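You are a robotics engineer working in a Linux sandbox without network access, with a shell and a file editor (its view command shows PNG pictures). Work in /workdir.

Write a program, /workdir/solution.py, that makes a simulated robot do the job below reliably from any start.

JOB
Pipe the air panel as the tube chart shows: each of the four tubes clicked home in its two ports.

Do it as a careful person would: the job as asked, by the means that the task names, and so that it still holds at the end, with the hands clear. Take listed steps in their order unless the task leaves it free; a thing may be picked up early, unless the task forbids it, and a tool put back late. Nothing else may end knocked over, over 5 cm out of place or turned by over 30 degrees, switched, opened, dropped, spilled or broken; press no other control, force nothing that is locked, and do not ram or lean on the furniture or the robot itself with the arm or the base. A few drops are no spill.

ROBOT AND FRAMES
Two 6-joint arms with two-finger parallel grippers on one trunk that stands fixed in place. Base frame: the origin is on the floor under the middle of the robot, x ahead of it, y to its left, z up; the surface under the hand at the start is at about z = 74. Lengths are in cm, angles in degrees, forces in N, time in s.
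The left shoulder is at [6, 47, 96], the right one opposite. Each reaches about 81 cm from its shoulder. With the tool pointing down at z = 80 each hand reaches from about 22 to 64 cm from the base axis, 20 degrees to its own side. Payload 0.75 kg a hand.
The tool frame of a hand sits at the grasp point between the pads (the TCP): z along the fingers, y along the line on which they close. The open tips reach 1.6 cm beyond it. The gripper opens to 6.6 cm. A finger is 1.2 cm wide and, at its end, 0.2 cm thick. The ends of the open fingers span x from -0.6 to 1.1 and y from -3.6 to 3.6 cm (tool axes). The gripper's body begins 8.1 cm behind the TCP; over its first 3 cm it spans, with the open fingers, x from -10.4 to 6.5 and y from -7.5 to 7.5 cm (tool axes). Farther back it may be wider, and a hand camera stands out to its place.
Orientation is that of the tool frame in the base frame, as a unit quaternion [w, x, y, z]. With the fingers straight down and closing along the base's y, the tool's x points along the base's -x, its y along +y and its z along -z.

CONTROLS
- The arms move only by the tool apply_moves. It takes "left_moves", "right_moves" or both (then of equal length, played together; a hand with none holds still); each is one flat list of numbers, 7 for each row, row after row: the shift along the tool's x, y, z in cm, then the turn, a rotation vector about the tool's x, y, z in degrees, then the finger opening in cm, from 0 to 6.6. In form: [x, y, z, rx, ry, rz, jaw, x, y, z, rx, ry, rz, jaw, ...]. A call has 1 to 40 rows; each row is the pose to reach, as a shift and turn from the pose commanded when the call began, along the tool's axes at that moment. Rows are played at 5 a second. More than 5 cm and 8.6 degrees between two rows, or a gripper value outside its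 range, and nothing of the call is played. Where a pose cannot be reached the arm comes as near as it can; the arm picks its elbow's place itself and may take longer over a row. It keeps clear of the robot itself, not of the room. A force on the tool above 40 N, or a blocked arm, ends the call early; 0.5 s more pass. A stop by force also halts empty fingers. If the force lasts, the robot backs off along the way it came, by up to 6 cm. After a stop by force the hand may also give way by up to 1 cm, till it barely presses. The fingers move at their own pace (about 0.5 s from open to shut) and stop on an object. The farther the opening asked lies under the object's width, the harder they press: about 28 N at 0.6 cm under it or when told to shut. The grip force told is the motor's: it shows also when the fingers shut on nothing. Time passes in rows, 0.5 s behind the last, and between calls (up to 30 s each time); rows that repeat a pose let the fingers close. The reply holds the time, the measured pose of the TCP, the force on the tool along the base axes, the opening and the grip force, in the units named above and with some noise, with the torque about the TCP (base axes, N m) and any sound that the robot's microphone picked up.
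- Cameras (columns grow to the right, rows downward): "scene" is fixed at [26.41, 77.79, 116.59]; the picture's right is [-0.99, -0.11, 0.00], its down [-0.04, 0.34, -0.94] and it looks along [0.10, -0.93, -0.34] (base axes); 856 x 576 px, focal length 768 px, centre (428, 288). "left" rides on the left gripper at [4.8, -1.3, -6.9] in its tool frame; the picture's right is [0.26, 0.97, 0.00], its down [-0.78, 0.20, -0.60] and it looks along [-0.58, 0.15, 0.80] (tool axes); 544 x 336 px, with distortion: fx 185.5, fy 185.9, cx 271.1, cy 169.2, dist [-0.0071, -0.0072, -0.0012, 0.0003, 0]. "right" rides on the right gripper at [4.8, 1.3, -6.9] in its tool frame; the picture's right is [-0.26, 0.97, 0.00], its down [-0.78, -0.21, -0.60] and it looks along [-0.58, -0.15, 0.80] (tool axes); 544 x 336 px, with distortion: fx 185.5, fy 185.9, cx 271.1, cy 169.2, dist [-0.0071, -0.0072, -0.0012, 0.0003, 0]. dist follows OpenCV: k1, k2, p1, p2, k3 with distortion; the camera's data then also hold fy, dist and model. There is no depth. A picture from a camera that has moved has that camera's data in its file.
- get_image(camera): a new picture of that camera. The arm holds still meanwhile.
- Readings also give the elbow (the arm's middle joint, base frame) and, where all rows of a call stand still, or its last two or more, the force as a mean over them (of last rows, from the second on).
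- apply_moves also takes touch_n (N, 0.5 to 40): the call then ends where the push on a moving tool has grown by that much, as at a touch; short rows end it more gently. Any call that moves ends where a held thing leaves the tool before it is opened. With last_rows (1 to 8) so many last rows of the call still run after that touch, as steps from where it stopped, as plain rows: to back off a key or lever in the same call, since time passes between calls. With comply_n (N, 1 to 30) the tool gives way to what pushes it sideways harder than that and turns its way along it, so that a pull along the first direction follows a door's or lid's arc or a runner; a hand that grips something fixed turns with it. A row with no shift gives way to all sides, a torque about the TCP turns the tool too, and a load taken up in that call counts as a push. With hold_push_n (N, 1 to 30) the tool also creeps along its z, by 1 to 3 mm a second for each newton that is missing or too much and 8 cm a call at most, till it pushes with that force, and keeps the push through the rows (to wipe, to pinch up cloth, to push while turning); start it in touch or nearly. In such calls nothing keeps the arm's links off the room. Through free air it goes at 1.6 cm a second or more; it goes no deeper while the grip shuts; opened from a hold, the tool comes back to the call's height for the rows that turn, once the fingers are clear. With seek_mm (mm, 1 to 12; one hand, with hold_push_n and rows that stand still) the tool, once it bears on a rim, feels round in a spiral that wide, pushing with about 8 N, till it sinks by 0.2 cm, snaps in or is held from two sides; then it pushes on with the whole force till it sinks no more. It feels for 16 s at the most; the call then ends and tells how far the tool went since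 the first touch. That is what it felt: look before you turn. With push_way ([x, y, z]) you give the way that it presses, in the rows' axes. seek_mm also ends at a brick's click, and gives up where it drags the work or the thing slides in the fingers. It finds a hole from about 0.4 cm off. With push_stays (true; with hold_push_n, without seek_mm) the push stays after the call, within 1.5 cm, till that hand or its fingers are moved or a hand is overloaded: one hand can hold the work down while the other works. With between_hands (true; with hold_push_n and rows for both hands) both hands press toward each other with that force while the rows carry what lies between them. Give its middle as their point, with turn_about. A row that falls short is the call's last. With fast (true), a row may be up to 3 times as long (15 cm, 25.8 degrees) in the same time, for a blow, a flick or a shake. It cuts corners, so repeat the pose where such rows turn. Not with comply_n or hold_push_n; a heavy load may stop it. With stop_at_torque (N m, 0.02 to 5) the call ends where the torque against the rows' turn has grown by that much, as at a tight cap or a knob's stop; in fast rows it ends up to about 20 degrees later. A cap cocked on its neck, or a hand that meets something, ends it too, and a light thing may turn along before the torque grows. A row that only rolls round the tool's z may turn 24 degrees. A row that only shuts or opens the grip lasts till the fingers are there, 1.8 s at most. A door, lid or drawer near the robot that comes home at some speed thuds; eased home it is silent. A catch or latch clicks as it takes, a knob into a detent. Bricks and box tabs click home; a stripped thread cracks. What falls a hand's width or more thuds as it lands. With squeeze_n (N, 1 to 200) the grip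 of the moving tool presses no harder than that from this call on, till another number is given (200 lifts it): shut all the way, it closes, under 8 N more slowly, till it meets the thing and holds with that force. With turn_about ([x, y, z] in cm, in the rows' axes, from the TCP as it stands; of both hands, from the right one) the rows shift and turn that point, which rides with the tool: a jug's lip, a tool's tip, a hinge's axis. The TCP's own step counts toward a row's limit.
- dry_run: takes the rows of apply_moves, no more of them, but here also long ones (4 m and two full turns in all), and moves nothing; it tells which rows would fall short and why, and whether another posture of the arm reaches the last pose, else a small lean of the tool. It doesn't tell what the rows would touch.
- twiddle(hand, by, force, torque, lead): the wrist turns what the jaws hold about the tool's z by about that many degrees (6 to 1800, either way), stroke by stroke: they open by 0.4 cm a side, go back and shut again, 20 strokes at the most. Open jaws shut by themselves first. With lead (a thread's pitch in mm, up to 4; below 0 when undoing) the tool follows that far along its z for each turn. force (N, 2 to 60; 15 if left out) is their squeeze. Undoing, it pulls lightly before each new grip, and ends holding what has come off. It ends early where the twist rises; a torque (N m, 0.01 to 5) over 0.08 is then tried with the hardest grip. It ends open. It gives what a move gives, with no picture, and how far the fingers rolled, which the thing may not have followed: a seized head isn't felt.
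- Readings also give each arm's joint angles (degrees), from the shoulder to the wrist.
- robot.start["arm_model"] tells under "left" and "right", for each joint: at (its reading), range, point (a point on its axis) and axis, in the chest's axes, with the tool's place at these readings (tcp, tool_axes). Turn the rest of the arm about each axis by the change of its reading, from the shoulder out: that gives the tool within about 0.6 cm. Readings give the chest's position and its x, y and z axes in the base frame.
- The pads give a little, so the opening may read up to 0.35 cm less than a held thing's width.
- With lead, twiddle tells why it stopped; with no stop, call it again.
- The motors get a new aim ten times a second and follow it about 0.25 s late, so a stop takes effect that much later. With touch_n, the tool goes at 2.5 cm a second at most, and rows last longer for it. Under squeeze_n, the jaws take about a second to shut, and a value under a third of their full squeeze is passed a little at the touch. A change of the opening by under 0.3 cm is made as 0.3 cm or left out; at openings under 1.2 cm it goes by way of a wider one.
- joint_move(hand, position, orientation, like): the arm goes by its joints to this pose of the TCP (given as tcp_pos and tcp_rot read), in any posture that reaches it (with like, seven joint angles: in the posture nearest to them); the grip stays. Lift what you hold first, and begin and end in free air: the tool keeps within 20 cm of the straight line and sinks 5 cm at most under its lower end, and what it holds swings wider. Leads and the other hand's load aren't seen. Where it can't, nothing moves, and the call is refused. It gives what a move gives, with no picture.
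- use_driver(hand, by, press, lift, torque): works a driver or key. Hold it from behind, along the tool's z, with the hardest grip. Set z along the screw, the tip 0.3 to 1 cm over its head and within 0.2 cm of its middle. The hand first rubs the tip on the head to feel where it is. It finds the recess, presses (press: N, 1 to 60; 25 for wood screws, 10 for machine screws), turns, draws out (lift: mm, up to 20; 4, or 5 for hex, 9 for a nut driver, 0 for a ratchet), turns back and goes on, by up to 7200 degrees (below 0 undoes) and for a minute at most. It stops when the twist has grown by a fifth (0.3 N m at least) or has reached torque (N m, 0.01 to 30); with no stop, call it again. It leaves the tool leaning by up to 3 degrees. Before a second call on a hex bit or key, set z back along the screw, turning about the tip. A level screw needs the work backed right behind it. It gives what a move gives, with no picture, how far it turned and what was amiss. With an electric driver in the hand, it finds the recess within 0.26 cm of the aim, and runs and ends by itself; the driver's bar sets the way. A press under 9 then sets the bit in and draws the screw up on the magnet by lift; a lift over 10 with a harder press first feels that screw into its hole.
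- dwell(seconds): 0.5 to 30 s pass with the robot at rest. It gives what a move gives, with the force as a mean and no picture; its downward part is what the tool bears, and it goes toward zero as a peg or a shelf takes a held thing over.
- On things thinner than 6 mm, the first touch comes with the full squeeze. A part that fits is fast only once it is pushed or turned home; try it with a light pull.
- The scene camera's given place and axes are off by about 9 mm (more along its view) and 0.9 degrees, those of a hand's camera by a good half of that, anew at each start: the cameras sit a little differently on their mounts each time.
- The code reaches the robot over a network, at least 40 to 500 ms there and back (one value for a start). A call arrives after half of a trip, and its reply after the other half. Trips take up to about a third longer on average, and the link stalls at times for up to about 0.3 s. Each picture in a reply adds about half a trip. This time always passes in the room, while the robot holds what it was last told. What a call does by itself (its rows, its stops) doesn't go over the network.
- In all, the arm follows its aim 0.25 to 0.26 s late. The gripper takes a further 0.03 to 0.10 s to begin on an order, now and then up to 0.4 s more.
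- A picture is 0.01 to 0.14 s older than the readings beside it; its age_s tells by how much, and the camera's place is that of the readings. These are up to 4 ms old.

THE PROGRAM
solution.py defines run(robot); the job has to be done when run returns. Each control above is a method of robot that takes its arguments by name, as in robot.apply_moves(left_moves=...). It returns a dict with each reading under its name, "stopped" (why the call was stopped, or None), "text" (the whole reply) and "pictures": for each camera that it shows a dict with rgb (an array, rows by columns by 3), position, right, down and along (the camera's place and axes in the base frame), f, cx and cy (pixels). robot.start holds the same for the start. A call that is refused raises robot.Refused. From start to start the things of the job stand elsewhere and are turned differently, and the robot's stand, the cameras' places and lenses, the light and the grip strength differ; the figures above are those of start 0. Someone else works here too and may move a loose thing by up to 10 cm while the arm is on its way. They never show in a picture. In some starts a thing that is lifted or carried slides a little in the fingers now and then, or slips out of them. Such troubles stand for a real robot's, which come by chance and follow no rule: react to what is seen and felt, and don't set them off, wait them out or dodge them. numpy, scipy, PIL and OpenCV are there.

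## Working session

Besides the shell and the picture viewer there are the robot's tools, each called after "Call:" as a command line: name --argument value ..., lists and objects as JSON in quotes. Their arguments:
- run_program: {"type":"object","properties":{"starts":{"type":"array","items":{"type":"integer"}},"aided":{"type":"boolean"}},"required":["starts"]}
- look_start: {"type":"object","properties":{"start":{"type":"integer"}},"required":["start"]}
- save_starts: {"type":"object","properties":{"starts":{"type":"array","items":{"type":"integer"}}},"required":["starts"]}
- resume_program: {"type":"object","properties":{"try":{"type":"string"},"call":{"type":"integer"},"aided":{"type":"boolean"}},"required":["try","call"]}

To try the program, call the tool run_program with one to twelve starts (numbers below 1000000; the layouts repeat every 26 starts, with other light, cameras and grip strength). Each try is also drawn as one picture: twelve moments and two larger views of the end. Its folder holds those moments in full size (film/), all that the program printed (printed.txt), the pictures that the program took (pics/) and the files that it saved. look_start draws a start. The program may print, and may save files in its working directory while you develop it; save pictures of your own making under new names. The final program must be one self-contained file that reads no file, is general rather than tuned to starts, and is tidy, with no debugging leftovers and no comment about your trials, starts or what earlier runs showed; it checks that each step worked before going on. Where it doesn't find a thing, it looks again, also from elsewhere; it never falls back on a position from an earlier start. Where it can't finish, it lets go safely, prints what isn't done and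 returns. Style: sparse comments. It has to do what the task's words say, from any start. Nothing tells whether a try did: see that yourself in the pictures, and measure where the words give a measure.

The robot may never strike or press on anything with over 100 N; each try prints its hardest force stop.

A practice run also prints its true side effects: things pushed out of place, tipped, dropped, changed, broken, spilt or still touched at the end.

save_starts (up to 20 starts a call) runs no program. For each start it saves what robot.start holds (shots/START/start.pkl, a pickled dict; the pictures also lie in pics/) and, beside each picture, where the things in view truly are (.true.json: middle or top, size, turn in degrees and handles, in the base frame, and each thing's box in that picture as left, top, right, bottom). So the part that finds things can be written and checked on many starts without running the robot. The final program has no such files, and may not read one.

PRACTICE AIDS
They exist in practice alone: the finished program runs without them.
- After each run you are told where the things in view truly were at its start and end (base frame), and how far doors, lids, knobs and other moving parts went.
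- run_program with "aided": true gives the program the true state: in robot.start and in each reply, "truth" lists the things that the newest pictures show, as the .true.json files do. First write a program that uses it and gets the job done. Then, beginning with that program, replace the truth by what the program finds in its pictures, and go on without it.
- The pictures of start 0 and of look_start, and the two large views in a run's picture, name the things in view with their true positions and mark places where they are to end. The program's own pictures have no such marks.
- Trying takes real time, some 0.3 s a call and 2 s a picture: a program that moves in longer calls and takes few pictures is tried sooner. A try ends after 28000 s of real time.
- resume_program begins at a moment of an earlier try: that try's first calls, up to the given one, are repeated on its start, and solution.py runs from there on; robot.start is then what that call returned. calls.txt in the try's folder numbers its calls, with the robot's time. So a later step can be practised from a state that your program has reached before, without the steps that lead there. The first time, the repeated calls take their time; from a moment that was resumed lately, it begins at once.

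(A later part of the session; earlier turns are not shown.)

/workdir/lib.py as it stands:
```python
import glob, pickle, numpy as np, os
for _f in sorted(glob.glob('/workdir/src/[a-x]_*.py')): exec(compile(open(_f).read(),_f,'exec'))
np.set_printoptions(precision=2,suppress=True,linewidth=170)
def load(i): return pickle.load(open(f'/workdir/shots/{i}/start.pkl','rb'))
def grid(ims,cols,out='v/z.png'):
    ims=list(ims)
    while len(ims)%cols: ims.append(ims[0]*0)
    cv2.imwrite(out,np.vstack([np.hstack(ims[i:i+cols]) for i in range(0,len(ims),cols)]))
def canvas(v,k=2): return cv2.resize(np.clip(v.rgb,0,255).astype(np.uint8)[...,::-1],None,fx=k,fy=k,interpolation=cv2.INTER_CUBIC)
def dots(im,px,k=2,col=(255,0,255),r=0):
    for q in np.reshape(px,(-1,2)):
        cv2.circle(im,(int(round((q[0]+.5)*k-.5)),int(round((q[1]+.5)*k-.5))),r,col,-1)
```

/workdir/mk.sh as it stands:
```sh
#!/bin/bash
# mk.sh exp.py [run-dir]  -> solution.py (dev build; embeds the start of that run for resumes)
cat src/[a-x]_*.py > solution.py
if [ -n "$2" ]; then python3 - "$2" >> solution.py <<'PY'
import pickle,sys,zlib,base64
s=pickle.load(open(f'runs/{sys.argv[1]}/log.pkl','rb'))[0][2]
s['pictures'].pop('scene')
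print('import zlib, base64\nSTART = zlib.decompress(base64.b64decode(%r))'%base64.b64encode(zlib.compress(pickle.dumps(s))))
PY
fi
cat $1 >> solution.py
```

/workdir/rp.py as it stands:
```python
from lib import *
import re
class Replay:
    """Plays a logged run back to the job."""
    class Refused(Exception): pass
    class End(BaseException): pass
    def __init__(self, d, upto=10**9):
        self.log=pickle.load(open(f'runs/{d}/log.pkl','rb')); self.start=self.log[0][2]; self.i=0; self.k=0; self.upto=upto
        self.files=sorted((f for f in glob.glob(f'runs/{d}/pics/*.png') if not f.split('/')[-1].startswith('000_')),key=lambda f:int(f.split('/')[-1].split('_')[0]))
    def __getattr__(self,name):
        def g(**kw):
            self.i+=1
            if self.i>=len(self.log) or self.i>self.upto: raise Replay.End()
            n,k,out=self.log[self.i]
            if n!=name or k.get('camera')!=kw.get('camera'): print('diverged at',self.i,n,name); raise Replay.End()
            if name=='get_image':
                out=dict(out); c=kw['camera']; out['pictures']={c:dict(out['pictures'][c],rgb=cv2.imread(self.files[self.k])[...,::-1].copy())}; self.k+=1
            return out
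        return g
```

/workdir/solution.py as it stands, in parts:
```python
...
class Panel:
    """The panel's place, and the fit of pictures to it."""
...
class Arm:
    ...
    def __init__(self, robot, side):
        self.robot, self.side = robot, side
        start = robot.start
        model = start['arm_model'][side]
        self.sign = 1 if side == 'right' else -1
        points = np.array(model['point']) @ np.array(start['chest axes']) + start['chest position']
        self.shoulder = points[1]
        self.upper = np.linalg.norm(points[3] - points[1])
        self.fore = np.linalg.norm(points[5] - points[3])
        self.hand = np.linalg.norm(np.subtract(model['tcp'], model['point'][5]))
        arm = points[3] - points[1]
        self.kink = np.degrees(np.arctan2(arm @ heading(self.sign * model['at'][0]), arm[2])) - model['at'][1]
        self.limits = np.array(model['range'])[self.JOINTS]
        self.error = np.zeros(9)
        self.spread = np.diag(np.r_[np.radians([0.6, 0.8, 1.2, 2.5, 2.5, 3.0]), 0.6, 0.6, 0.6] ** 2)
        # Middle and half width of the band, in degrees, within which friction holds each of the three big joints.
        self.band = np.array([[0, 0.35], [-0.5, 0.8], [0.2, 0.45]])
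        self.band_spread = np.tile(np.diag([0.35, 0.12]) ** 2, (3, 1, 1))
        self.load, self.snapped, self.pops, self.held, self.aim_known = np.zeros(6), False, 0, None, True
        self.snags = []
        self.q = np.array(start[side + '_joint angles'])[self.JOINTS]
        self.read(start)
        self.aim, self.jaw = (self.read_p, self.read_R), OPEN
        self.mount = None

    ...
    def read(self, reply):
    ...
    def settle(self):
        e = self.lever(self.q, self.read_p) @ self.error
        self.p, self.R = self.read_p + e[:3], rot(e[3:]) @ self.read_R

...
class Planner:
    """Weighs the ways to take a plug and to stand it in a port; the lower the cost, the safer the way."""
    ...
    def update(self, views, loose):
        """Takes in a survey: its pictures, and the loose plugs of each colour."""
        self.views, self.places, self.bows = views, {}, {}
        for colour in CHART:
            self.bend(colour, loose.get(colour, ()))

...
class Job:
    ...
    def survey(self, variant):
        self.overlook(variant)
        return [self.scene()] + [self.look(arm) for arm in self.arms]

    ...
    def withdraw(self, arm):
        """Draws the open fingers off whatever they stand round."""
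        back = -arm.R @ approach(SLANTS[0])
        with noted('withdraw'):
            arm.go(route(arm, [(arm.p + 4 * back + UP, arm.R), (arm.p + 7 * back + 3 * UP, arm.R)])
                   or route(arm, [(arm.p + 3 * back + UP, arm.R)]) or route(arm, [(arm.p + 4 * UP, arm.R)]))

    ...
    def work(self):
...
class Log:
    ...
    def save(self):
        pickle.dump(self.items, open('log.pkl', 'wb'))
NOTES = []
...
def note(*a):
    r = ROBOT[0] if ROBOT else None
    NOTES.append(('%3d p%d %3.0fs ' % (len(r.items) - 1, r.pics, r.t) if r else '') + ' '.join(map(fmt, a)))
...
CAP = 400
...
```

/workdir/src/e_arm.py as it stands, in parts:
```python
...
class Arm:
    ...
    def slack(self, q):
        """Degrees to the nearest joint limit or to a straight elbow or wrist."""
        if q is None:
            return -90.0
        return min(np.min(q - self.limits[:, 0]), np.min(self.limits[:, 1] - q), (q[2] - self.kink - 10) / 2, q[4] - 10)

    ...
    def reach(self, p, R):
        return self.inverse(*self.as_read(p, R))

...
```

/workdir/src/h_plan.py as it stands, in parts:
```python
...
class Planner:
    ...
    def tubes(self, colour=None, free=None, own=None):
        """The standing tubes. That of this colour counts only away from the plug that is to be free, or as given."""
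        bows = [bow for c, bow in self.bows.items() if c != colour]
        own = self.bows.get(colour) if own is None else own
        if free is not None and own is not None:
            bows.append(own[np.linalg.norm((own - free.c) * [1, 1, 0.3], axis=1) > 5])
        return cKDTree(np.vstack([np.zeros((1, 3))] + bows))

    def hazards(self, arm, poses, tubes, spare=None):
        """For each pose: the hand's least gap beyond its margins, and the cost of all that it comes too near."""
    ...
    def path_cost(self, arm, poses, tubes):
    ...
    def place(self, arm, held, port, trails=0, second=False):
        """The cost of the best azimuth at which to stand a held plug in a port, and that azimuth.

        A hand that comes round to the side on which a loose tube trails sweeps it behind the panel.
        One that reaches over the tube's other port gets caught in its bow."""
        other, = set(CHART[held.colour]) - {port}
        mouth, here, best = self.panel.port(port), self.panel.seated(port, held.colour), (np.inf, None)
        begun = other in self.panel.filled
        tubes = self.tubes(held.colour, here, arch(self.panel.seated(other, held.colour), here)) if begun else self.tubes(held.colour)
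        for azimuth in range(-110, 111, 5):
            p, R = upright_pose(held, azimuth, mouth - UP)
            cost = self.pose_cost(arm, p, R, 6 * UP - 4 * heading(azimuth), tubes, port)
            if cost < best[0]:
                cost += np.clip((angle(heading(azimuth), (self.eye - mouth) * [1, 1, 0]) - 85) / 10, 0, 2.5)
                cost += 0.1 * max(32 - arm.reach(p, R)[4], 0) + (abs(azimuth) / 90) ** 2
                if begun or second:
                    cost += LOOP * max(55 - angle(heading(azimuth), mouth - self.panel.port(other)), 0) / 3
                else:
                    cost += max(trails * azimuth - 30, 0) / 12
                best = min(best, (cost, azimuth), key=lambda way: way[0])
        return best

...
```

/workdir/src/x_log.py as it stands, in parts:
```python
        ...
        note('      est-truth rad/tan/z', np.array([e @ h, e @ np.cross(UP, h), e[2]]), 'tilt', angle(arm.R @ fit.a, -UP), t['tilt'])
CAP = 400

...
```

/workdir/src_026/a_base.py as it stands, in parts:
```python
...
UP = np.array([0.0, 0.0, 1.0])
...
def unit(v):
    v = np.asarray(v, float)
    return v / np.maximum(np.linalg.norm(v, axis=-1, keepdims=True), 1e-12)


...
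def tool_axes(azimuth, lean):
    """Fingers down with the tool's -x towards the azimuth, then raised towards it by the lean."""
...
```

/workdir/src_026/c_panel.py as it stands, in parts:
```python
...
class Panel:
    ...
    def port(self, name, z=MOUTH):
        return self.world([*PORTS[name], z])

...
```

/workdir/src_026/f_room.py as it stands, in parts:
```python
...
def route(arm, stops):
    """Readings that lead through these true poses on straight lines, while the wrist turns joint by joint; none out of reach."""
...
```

```bash
cd /workdir; grep -nE '====|!!!!|snap|insert|lay|stands|found green' runs/027_start145/notes.txt | cut -c1-220; awk '/==== pipe/{n++} n==2' runs/027_start145/notes.txt | grep -vE "    (at|in) " | cut -c1-170 | head -120
```

```text
5:  0 p0   0s found green ([30.86 -8.43 74.76] [0.15 -0.99 -0.00] 1.69) ([29.08 22.79 74.76] [-0.07 1.00 -0.00] 1.30)
9:  1 p0   0s ==== pipe left red [36.94 30.60 74.76] 60 [0.00 0.00 -1.00] A 2.48 0
22: 13 p3  28s insert A -20
47: 35 p10  70s   stands [-0.16 0.01 0.70] [0.02 0.01 -1.00] 0.74
50: 39 p10  80s     ['heard: snap']
53: 42 p11  84s   stands [-0.18 0.05 0.14] [0.06 -0.00 -1.00] 0.59
60: 51 p14  95s found green ([30.80 -8.32 74.76] [0.09 -1.00 0.00] 1.84) ([29.10 22.80 74.76] [-0.08 1.00 -0.00] 1.31)
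64: 52 p14  95s ==== pipe right red [40.28 -8.05 75.01] 52 [0.33 0.23 -0.91] PUSH 5.75 0
77: 64 p17 114s insert PUSH 60
185:152 p39 290s !!!! trouble the stem did not go in
186:152 p39 290s lay [29.30 0.56 77.18] [-0.82 -0.28 -0.50]
199:175 p46 315s found green ([30.76 -8.31 74.76] [0.08 -1.00 -0.00] 1.84) ([29.10 22.86 74.76] [-0.09 1.00 -0.00] 1.31)
203:176 p46 315s ==== pipe left red [28.44 -0.16 75.37] 60 [0.38 -0.11 -0.92] PUSH 2.00 0
216:188 p49 335s insert PUSH -70
239:208 p56 371s   stands [0.04 0.00 0.58] [0.02 -0.05 -1.00] 0.68
242:212 p56 381s     ['heard: snap']
245:215 p57 386s   stands [-0.13 0.24 0.04] [0.04 -0.02 -1.00] 0.66
252:224 p60 398s found green ([30.76 -8.38 74.76] [0.08 -1.00 0.00] 1.81) ([29.07 23.07 74.76] [-0.12 0.99 -0.00] 1.22)
256:225 p60 398s ==== pipe left green [30.76 -8.38 74.76] 60 [0.00 0.00 -1.00] B 1.96 0
269:238 p63 424s insert B -20
293:260 p70 467s   stands [0.00 0.08 0.59] [-0.05 -0.01 -1.00] 0.67
300:269 p70 488s     ['heard: snap']
303:272 p71 492s   stands [-0.17 0.05 0.01] [0.04 0.00 -1.00] 0.63
 52 p14  95s ==== pipe right red [40.28 -8.05 75.01] 52 [0.33 0.23 -0.91] PUSH 5.75 0
 52 p14  95s   path [0.27] 9
 54 p14  99s   path [0.33 0.42] 11
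 57 p15 102s   look right 41 [-0.71 -0.39 -0.21]
 57 p15 102s   plug [40.06 -7.82 75.35] [-0.94 0.06 -0.33] 0.86 off [-2.22 0.48 2.60] [0.08 -0.68 0.80]
 59 p16 105s   look right 17 [0.00 0.00 0.00]
 59 p16 105s   plug [40.09 -7.88 75.58] [-0.94 0.07 -0.33] 0.85 off [-0.14 -0.16 -0.19] [0.43 -0.09 -0.61]
 60 p16 108s   down [-0.02 -0.27 0.39]
 61 p16 110s   down [0.12 -0.00 0.06] [-1.70 -2.60 4.70]
 62 p16 112s   grip 1.34
 64 p17 114s   look right 32 [-0.07 0.10 0.40]
 64 p17 114s   held [0.34 0.02 1.27] 48.39 [75] free [0.34 0.02 1.27] 48.48 0.74 1.34
 64 p17 114s       est-truth rad/tan/z [0.19 -0.27 0.65] tilt 66.84 72
 64 p17 114s insert PUSH 60
 64 p17 114s   path [0.90 0.93 0.96 0.99 1.08 1.11] 30
 67 p18 121s   look right 124 [-0.03 -0.37 -0.38]
 68 p19 121s   held [0.41 0.01 1.16] 49.50 [42, 29] free [0.42 -0.00 1.12] 50.43 0.41 1.34
 68 p19 121s       est-truth rad/tan/z [0.21 -0.06 -0.07] tilt 0.58 6
 68 p19 121s   tip [0.05 -0.70 2.21] tilt 0.58
 70 p20 124s   look right 143 [-0.05 -0.02 -0.03]
 71 p21 124s   held [0.41 -0.02 1.15] 51.13 [52, 23] free [0.41 0.00 1.11] 52.14 0.49 1.34
 71 p21 124s       est-truth rad/tan/z [0.16 -0.05 -0.02] tilt 1.80 6
 71 p21 124s   tip [0.26 -0.26 0.96] tilt 1.80
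 71 p21 124s   spot 0.00 0.00
 74 p21 131s    peck [0.09 0.03 -0.08] [-5.60 -5.10 4.60]
 85 p22 159s   look right 155 [-0.02 -0.03 0.01]
 86 p23 159s   held [0.34 -0.04 1.06] 48.19 [56, 25] free [0.34 -0.03 1.04] 47.81 0.55 1.36
 86 p23 159s       est-truth rad/tan/z [0.23 -0.07 -0.05] tilt 1.94 7
 86 p23 159s   in [0.25 0.39 -0.47] 1.94
 88 p24 162s   look right 175 [-0.01 -0.00 0.05]
 89 p25 162s   held [0.33 -0.02 1.08] 46.72 [47, 25] free [0.32 -0.01 1.07] 46.84 0.45 1.36
 89 p25 162s       est-truth rad/tan/z [0.20 0.03 0.03] tilt 4.21 7
 89 p25 162s   tip [0.02 0.49 0.12] tilt 4.21
 91 p26 166s   look right 160 [-0.01 -0.00 -0.03]
 92 p27 166s   held [0.30 -0.04 1.09] 47.64 [41, 21] free [0.31 -0.02 1.09] 46.78 0.43 1.36
 92 p27 166s       est-truth rad/tan/z [0.24 0.01 -0.06] tilt 0.55 10
 92 p27 166s   tip [0.31 0.05 1.52] tilt 0.55
 92 p27 166s   spot 0.00 0.00
 95 p27 173s    peck [0.09 0.05 -0.04] [-5.80 -4.90 4.10]
103 p28 192s   look right 166 [0.01 -0.04 0.03]
104 p29 192s   held [0.29 -0.02 1.09] 44.75 [43, 25] free [0.29 -0.02 1.09] 44.10 0.40 1.36
104 p29 192s       est-truth rad/tan/z [0.29 0.01 -0.06] tilt 1.78 12
104 p29 192s   tip [0.18 0.15 0.43] tilt 1.78
104 p29 192s   spot 0.00 0.00
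108 p29 202s    peck [-0.01 0.07 0.01] [-5.10 -3.90 3.10]
113 p30 212s   look right 175 [-0.02 0.01 0.00]
114 p31 212s   held [0.29 -0.03 1.11] 44.38 [45, 24] free [0.29 -0.02 1.09] 43.22 0.42 1.36
114 p31 212s       est-truth rad/tan/z [0.35 0.01 0.03] tilt 2.28 12
114 p31 212s   tip [0.13 0.11 0.71] tilt 2.28
114 p31 212s   spot -0.05 0.00
116 p31 217s    peck [-0.09 -0.01 -0.04] [-6.60 -5.80 4.20]
121 p32 228s   look right 149 [0.00 0.01 -0.01]
122 p33 228s   held [0.28 -0.03 1.09] 44.23 [46, 25] free [0.29 -0.03 1.09] 42.09 0.43 1.36
122 p33 228s       est-truth rad/tan/z [0.34 -0.02 -0.04] tilt 1.87 14
122 p33 228s   tip [-0.07 -0.11 0.85] tilt 1.87
122 p33 228s   spot -0.05 0.00
124 p33 233s    peck [-0.00 0.06 -0.03] [-2.10 -2.50 2.90]
129 p34 244s   look right 151 [0.01 -0.01 0.01]
130 p35 244s   held [0.27 -0.03 1.10] 45.59 [49, 25] free [0.29 -0.02 1.08] 41.47 0.42 1.36
130 p35 244s       est-truth rad/tan/z [0.37 0.04 0.02] tilt 0.32 14
130 p35 244s   tip [-0.25 -0.30 0.80] tilt 0.32
130 p35 244s   spot -0.05 0.00
134 p35 254s    peck [-0.06 -0.12 -0.12] [-4.10 -3.40 5.20]
137 p36 258s   look right 141 [0.00 0.01 0.00]
138 p37 258s   held [0.27 -0.03 1.10] 45.01 [42, 27] free [0.27 -0.03 1.09] 43.69 0.41 1.36
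138 p37 258s       est-truth rad/tan/z [0.32 0.01 -0.05] tilt 0.81 15
138 p37 258s   tip [-0.22 -0.36 0.63] tilt 0.81
138 p37 258s   spot -0.05 0.00
140 p37 264s    peck [0.05 0.16 -0.02] [-1.80 0.10 3.40]
145 p38 275s   look right 168 [-0.00 -0.01 -0.01]
146 p39 275s   held [0.28 -0.02 1.06] 44.52 [44, 25] free [0.29 -0.03 1.08] 42.44 0.42 1.36
146 p39 275s       est-truth rad/tan/z [0.40 0.05 -0.04] tilt 2.27 14
146 p39 275s   tip [0.12 0.27 0.74] tilt 2.27
146 p39 275s   spot -0.05 0.00
149 p39 282s    peck [-0.08 0.01 -0.09] [-4.90 -4.60 3.10]
152 p39 290s !!!! trouble the stem did not go in
152 p39 290s lay [29.30 0.56 77.18] [-0.82 -0.28 -0.50]
152 p39 290s   path [0.81 0.87 0.90 0.93 0.96 1.08] 27
155 p40 296s   look right 23 [0.00 0.00 0.00]
160 p40 304s   path [0.21 0.21 0.21 0.21 0.21 0.24] 7
163 p40 307s   path [0.27 0.27] 9
167 p42 310s   look left 102 [0.06 -0.02 0.07]
168 p43 310s   look right 73 [-0.01 0.06 0.00]
168 p43 310s   path [0.18 0.18] 6
170 p43 312s   path [0.24 0.24] 8
174 p45 315s   look left 141 [0.01 0.01 0.03]
175 p46 315s   look right 143 [0.03 0.03 0.06]
175 p46 315s   seat A [1.00] [1.00]
175 p46 315s found red ([28.44 -0.16 75.37] [-0.88 0.26 -0.39] 1.96)
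175 p46 315s found green ([30.76 -8.31 74.76] [0.08 -1.00 -0.00] 1.84) ([29.10 22.86 74.76] [-0.09 1.00 -0.00] 1.31)
175 p46 315s found blue ([35.35 19.56 74.76] [0.01 1.00 -0.00] 2.79) ([34.42 -11.86 74.76] [-0.00 -1.00 0.00] 2.70)
175 p46 315s found yellow ([31.96 34.36 74.76] [0.11 0.99 -0.00] 1.36) ([21.88 -22.28 74.76] [-1.00 0.01 -0.00] 0.32)
175 p46 315s prio {'red': 0, 'green': 35, 'blue': 35, 'yellow': 60} {'red': 0, 'green': 35, 'blue': 35, 'yellow': 60} {('green', 'red'): 2, ('blue', 'red'): 2, ('yellow',
```

```bash
cd /workdir && cat > mkstate.py <<'E'
# mkstate.py srcdir run call  -> state.b64 : the job's state when that call has returned
import sys,glob,pickle,zlib,base64
srcdir,d,upto=sys.argv[1],sys.argv[2],int(sys.argv[3])
src=open('rp.py').read().replace('from lib import *','')
for _f in sorted(glob.glob(srcdir+'/[a-x]_*.py')): exec(compile(open(_f).read(),_f,'exec'))
exec(src)
robot=Log(Replay(d,upto)); job=Job(robot)
try: job.work()
except Replay.End: pass
print(len(robot.items)-1, NOTES[-2:])
keys=('error','spread','band','band_spread','load','q','aim','jaw','mount','aim_known')
S=dict(start={k:v for k,v in robot.start.items() if k not in('pictures','truth')},origin=job.panel.origin,R=job.panel.R,filled=job.panel.filled,clicked=job.clicked,scene_error=job.scene_error,eye=job.planner.eye,arms=[{k:getattr(a,k) for k in keys} for a in job.arms])
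print(S['filled'],S['clicked'])
open('state.b64','w').write("import zlib, base64\nSTATE = pickle.loads(zlib.decompress(base64.b64decode(%r)))\n"%base64.b64encode(zlib.compress(pickle.dumps(S))))
E
cat > resume2.py <<'E'
def run(robot):
    global CAP
    now = robot.start
    class R:
        start = {**STATE['start'], **now}
        def __getattr__(self, n): return getattr(robot, n)
    log = Log(R()); CAP = now['t'] + SPAN_T; log.t = now['t']
    try:
        job = Job(log)
        job.panel = Panel(STATE['origin'], 0); job.panel.R = STATE['R']; job.panel.filled = STATE['filled']
        job.clicked, job.scene_error = STATE['clicked'], STATE['scene_error']
        for arm, s in zip(job.arms, STATE['arms']):
            arm.__dict__.update(s); arm.settle()
        job.planner = Planner(job.panel, job.arms, STATE['eye'])
        job.locate = lambda: first(job)
        job.work()
    except Exception:
        note(traceback.format_exc()); print(traceback.format_exc()[-400:])
    finally:
        log.save(); open('notes.txt', 'w').write('\n'.join(NOTES))
        print('troubles:', [n.split('trouble ')[1][:40] for n in NOTES if '!!!!' in n][:20])
E
time python3 mkstate.py src_026 026_start145 202 && ./mk.sh resume2.py && cat state.b64 >> solution.py && cat >> solution.py <<'E'
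SPAN_T = 1
def first(job):
    job.clicked.add('PULL')
    job.withdraw(job.arms[0])
    return job.survey(0)
E
sed -n 200,206p runs/026_start145/calls.txt
```

```text
202 ["200 p52 364s     ['heard: snap']", '200 p52 364s   press 17 [-0.12 0.11 -0.35] [1.10 -3.10 15.60] 0.56']
{'A': 'red', 'PUSH': 'red', 'B': 'green', 'PULL': 'green'} {'A', 'PUSH', 'B'}
200 364.3 s apply_moves
201 367.1 s apply_moves
202 368.6 s apply_moves
203 368.7 s get_image
204 370.6 s apply_moves
205 370.8 s dry_run
206 372.3 s apply_moves
real	0m23.473s
user	0m23.357s
sys	0m0.184s
```

Call:
resume_program --try "026_start145" --call 203

```text
start 145: the program ran to its end; ended at 381 s after 10 calls; force stops 0; side effects: none; picture: runs/028_start145/film.png
truly, at the start (base frame, cm): blue air tube middle [35.1, 4.3, 74.4]; blue tube plug middle [35.5, 20.7, 74.7], turned 6.0 degrees; blue tube plug middle [34.6, -12.1, 74.7], turned 6.0 degrees; yellow air tube middle [29.4, 19.3, 74.4]; yellow tube plug middle [32.2, 35.4, 74.7], turned -3.0 degrees; yellow tube plug middle [25.9, 3.2, 74.7], turned -4.0 degrees; red air tube middle [38.5, 15.4, 74.4]; red tube plug middle [37.1, 31.7, 74.7], turned 11.0 degrees; red tube plug middle [39.9, -0.9, 74.7], turned 9.0 degrees; green air tube middle [30.6, 7.7, 74.5]; green tube plug middle [29.2, 24.1, 74.8], turned 94.0 degrees; green tube plug middle [31.1, -8.7, 74.7], turned 10.0 degrees; stepped seal middle [38.5, -34.5, 74.5], turned -90.0 degrees; cylinder barrel middle [50.0, -34.5, 78.8], turned -90.0 degrees; magnet ring middle [28.5, -34.5, 74.4], turned -90.0 degrees; tube chart middle [72.6, 12.4, 87.3], turned -85.0 degrees
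truly, at the end (base frame, cm): blue air tube middle [35.1, 4.3, 74.4]; blue tube plug middle [35.6, 20.7, 74.8], turned 178.0 degrees; blue tube plug middle [34.6, -12.1, 74.7], turned 3.0 degrees; yellow air tube middle [29.4, 19.3, 74.4]; yellow tube plug middle [32.2, 35.4, 74.7], turned -8.0 degrees; yellow tube plug middle [25.9, 3.2, 74.7], turned -9.0 degrees; red air tube middle [51.7, 7.4, 88.8]; red tube plug middle [47.3, 7.5, 80.2], turned 157.0 degrees; red tube plug middle [55.7, 7.0, 80.2], turned 81.0 degrees; green air tube middle [61.3, -1.8, 83.2]; green tube plug middle [55.7, -6.0, 80.3], turned -85.0 degrees; green tube plug middle [61.4, -6.7, 74.9], turned 80.0 degrees; magnet ring middle [28.5, -34.5, 74.4], turned -90.0 degrees; stepped seal middle [38.5, -34.5, 74.5], turned -90.0 degrees; cylinder barrel middle [50.0, -34.5, 78.8], turned -90.0 degrees
troubles: ['withdraw the hand got caught']
```

```bash
cd /workdir && cat runs/028_start145/notes.txt | cut -c1-220; python3 - <<'E'
import pickle,numpy as np
L=pickle.load(open('/workdir/runs/028_start145/log.pkl','rb'))
for i,(n,kw,r) in enumerate(L):
    if n=='apply_moves' and 'left_moves' in kw:
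        print(i,r['t'],len(kw['left_moves'])//7,r['left_tcp_pos'],r['left_ft_force'],r['stopped']); print(np.reshape(kw['left_moves'],(-1,7)).round(1)[:7])
E
```

```text
  2 p0 372s !!!! trouble withdraw the hand got caught
  2 p0 372s   path [16.41 19.80 32.77 32.77 44.45 44.45] 20
  4 p0 377s     ['heard: pop']
  5 p0 378s   path [0.33 0.33] 11
  9 p2 381s   look left 106 [-0.23 -0.10 0.09]
 10 p3 381s   look right 70 [0.02 -0.01 -0.06]
1 370.7 6 [49.51, -1.49, 82.15] [23.4, -27.0, -16.8] None
[[ 1.   0.1 -0.9 -0.4  0.3  0.2  2.6]
 [ 2.1  0.2 -1.8 -0.6  0.7  0.5  2.6]
 [ 3.1  0.3 -2.8 -0.6  1.2  0.9  2.6]
 [ 3.2  0.3 -4.6 -0.7  1.1  0.9  2.6]
 [ 3.3  0.3 -6.4 -0.7  1.1  0.9  2.6]
 [ 3.3  0.3 -6.4 -0.7  1.1  0.9  2.6]]
2 372.1 4 [54.88, -5.54, 85.36] [-5.0, 6.4, -0.6] None
[[-0.7 -0.1  2.3  0.  -0.2 -0.2  2.6]
 [-1.3 -0.2  4.6  0.1 -0.4 -0.4  2.6]
 [-2.4 -0.3  5.4  0.3 -0.8 -0.7  2.6]
 [-3.4 -0.4  6.3  0.7 -1.1 -0.9  2.6]]
4 376.9 20 [30.15, 20.79, 101.65] [1.7, -2.8, 0.0] None
[[  0.6  -0.1   0.1  -0.3   0.8   0.8   2.6]
 [ -1.5  -0.2  -1.5  -0.9   0.4   0.6   2.6]
 [ -3.6  -0.3  -3.2  -1.2   0.3   0.5   2.6]
 [ -5.8  -0.4  -4.8  -1.1   0.3   0.4   2.6]
 [ -7.9  -0.5  -6.5  -0.8   0.6   0.5   2.6]
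 [-10.   -0.6  -8.2  -0.1   0.9   0.8   2.6]
 [ -8.6   0.5 -10.3  -1.    4.8  -1.2   2.6]]
5 377.9 1 [30.1, 20.83, 101.66] [2.5, -2.8, 0.2] None
[[0.  0.  0.  0.  0.  0.  6.6]]
```

View /workdir/runs/028_start145/film.png

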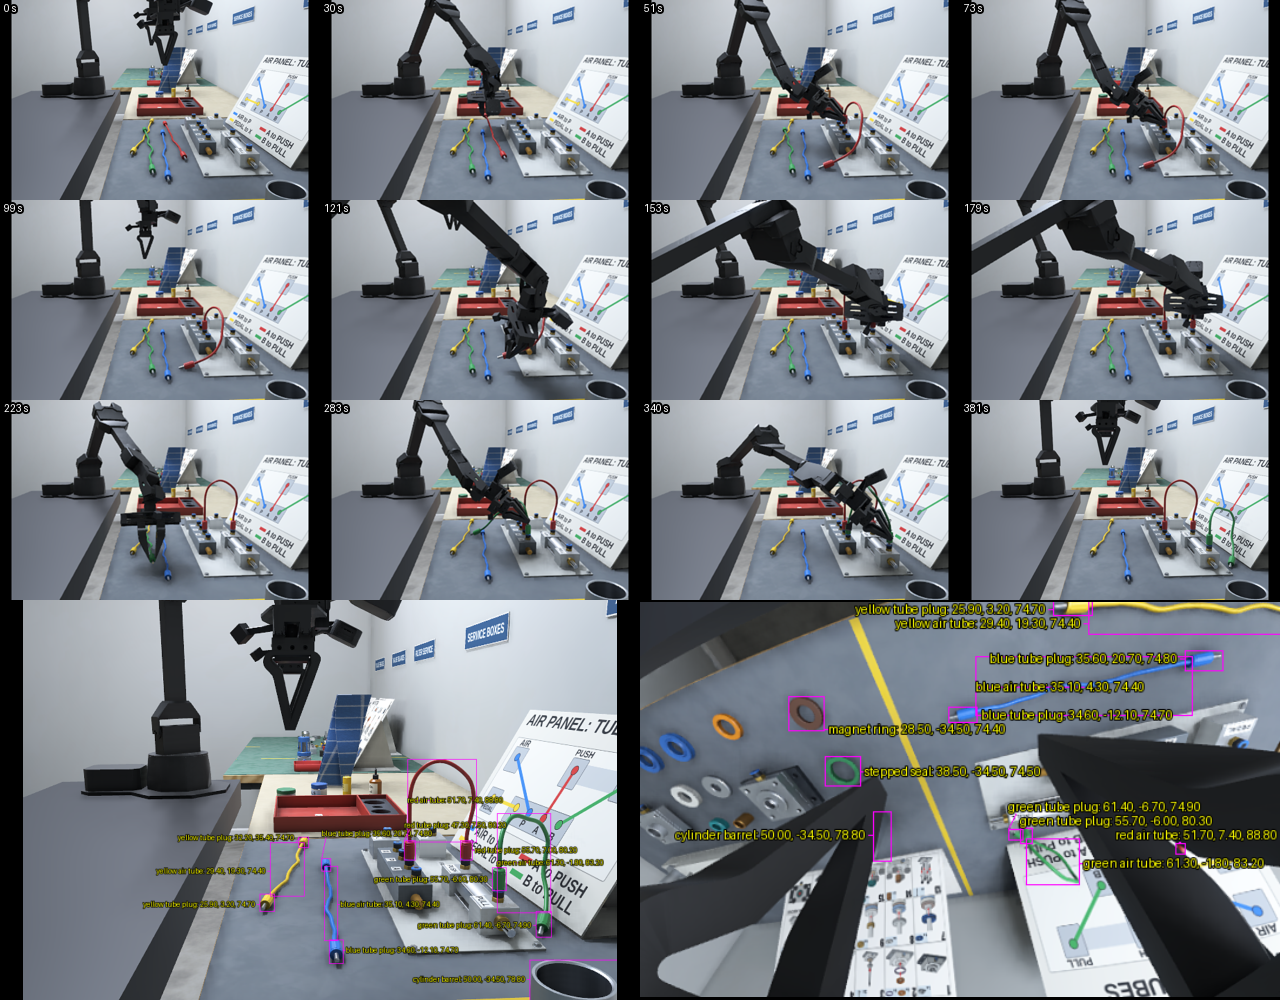

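```bash
cd /workdir && cat > t14.py <<'E'
from lib import *
exec(open('state.b64').read())
L=pickle.load(open('runs/028_start145/log.pkl','rb'))
class R: start={**STATE['start'],**L[2][2]}
job=Job(R()); job.panel=Panel(STATE['origin'],0); job.panel.R=STATE['R']; job.panel.filled=STATE['filled']
for arm,s in zip(job.arms,STATE['arms']):
    arm.__dict__.update(s); arm.read(L[2][2]); arm.aim=(arm.read_p,arm.read_R)
job.planner=Planner(job.panel,job.arms,STATE['eye']); arm=job.arms[0]; tubes=job.planner.tubes()
back=-unit(arm.R[:,2]*[1,1,0]); stops=[(np.array([30,21,102.]),tool_axes(0,0))]
print(arm.p,back,job.panel.port('B'),job.panel.port('PULL'), job.planner.bows['green'][:21].round(1)[::2])
for name,shift in [('0',np.zeros(3)),('robot',np.array([job.panel.origin[0]-17-arm.p[0],0,0])),('back',9*back)]+[('side%d'%s,2*back+s*np.cross(UP,back)) for s in (-9,9)]:
    height=94
    low,high=(arm.p+UP*max(z-arm.p[2],0) for z in (85.5,height))
    over=stops[0][0]+UP*max(height-stops[0][0][2],0)
    poses=route(arm,[(low,arm.R),(low+shift,arm.R),(high+shift,arm.R),(over,stops[0][1]),*stops])
    gap,cost=job.planner.hazards(arm,poses,tubes)
    print(name,shift,arm.slack(arm.reach(low+shift,arm.R)),job.planner.path_cost(arm,poses,tubes)); print('   gap',gap[:12]); print('   cost',cost[:12])
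E
python3 t14.py
```

```text
[54.43 -6.13 85.44] [-0.9   0.43  0.  ] [47.1   2.53 79.62] [55.5  -6.5  79.62] [[47.1  2.5 82.2]
 [47.3  2.3 86.5]
 [48.   1.6 89.9]
 [48.9  0.6 92.3]
 [50.1 -0.6 93.7]
 [51.3 -2.  94.2]
 [52.5 -3.3 93.7]
 [53.7 -4.5 92.3]
 [54.6 -5.6 89.9]
 [55.3 -6.2 86.5]
 [55.5 -6.5 82.2]]
0 [0. 0. 0.] 10.632977489117025 12.096355940729698
   gap [ 4.38  7.2  10.02 10.78 11.81 11.82 12.25 12.83 13.72 15.08 16.5  18.16]
   cost [4.74 1.93 0.94 1.6  1.67 0.71 0.   0.   0.   0.   0.   0.  ]
robot [-24.31   0.     0.  ] 31.56367363587885 8.331888165048738
   gap [ 2.32  3.47  4.2   5.42  7.08  8.65 10.18 10.22 10.24 13.04 15.84 18.6 ]
   cost [6.53 0.81 0.   0.   0.   0.   0.   0.   0.   0.   0.   0.  ]
back [-8.13  3.86  0.  ] 17.752993631303944 29.692829181132332
   gap [ 1.88  2.82  3.01  2.71  2.36  2.1   3.99  6.01  8.08 10.15 10.42 10.73]
   cost [6.58 5.48 4.37 3.64 2.69 1.59 1.47 1.25 0.99 0.68 0.17 0.  ]
side-9 [2.05 8.99 0.  ] 9.8930792539504 74.75735692241055
   gap [ 1.61  2.    1.94  2.06  1.91  3.86  5.91  7.99 10.07 10.59 11.46 12.22]
   cost [ 8.06  9.48 11.45 10.78 11.66  8.65  5.26  3.    1.14  1.17  1.68  1.78]
side9 [-5.67 -7.27  0.  ] -90.0 14.401791608520334
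   gap [ 3.17  5.32  5.4   6.08  7.25  8.57 10.38 12.28 14.32 16.63 19.12 21.72]
   cost [4.97 3.53 2.74 2.14 0.58 0.   0.   0.   0.   0.   0.   0.  ]
```

```bash
cd /workdir && sed -i 's/cost += LOOP \* max/cost += max/' src/h_plan.py && sed -i '/^LOOP = /d; s/^CAP = 400/CAP = 2400/' src/x_log.py && ./mk.sh main.py && grep -c LOOP solution.py; rm -rf src_029; cp -r src src_029
```

```text
0
```

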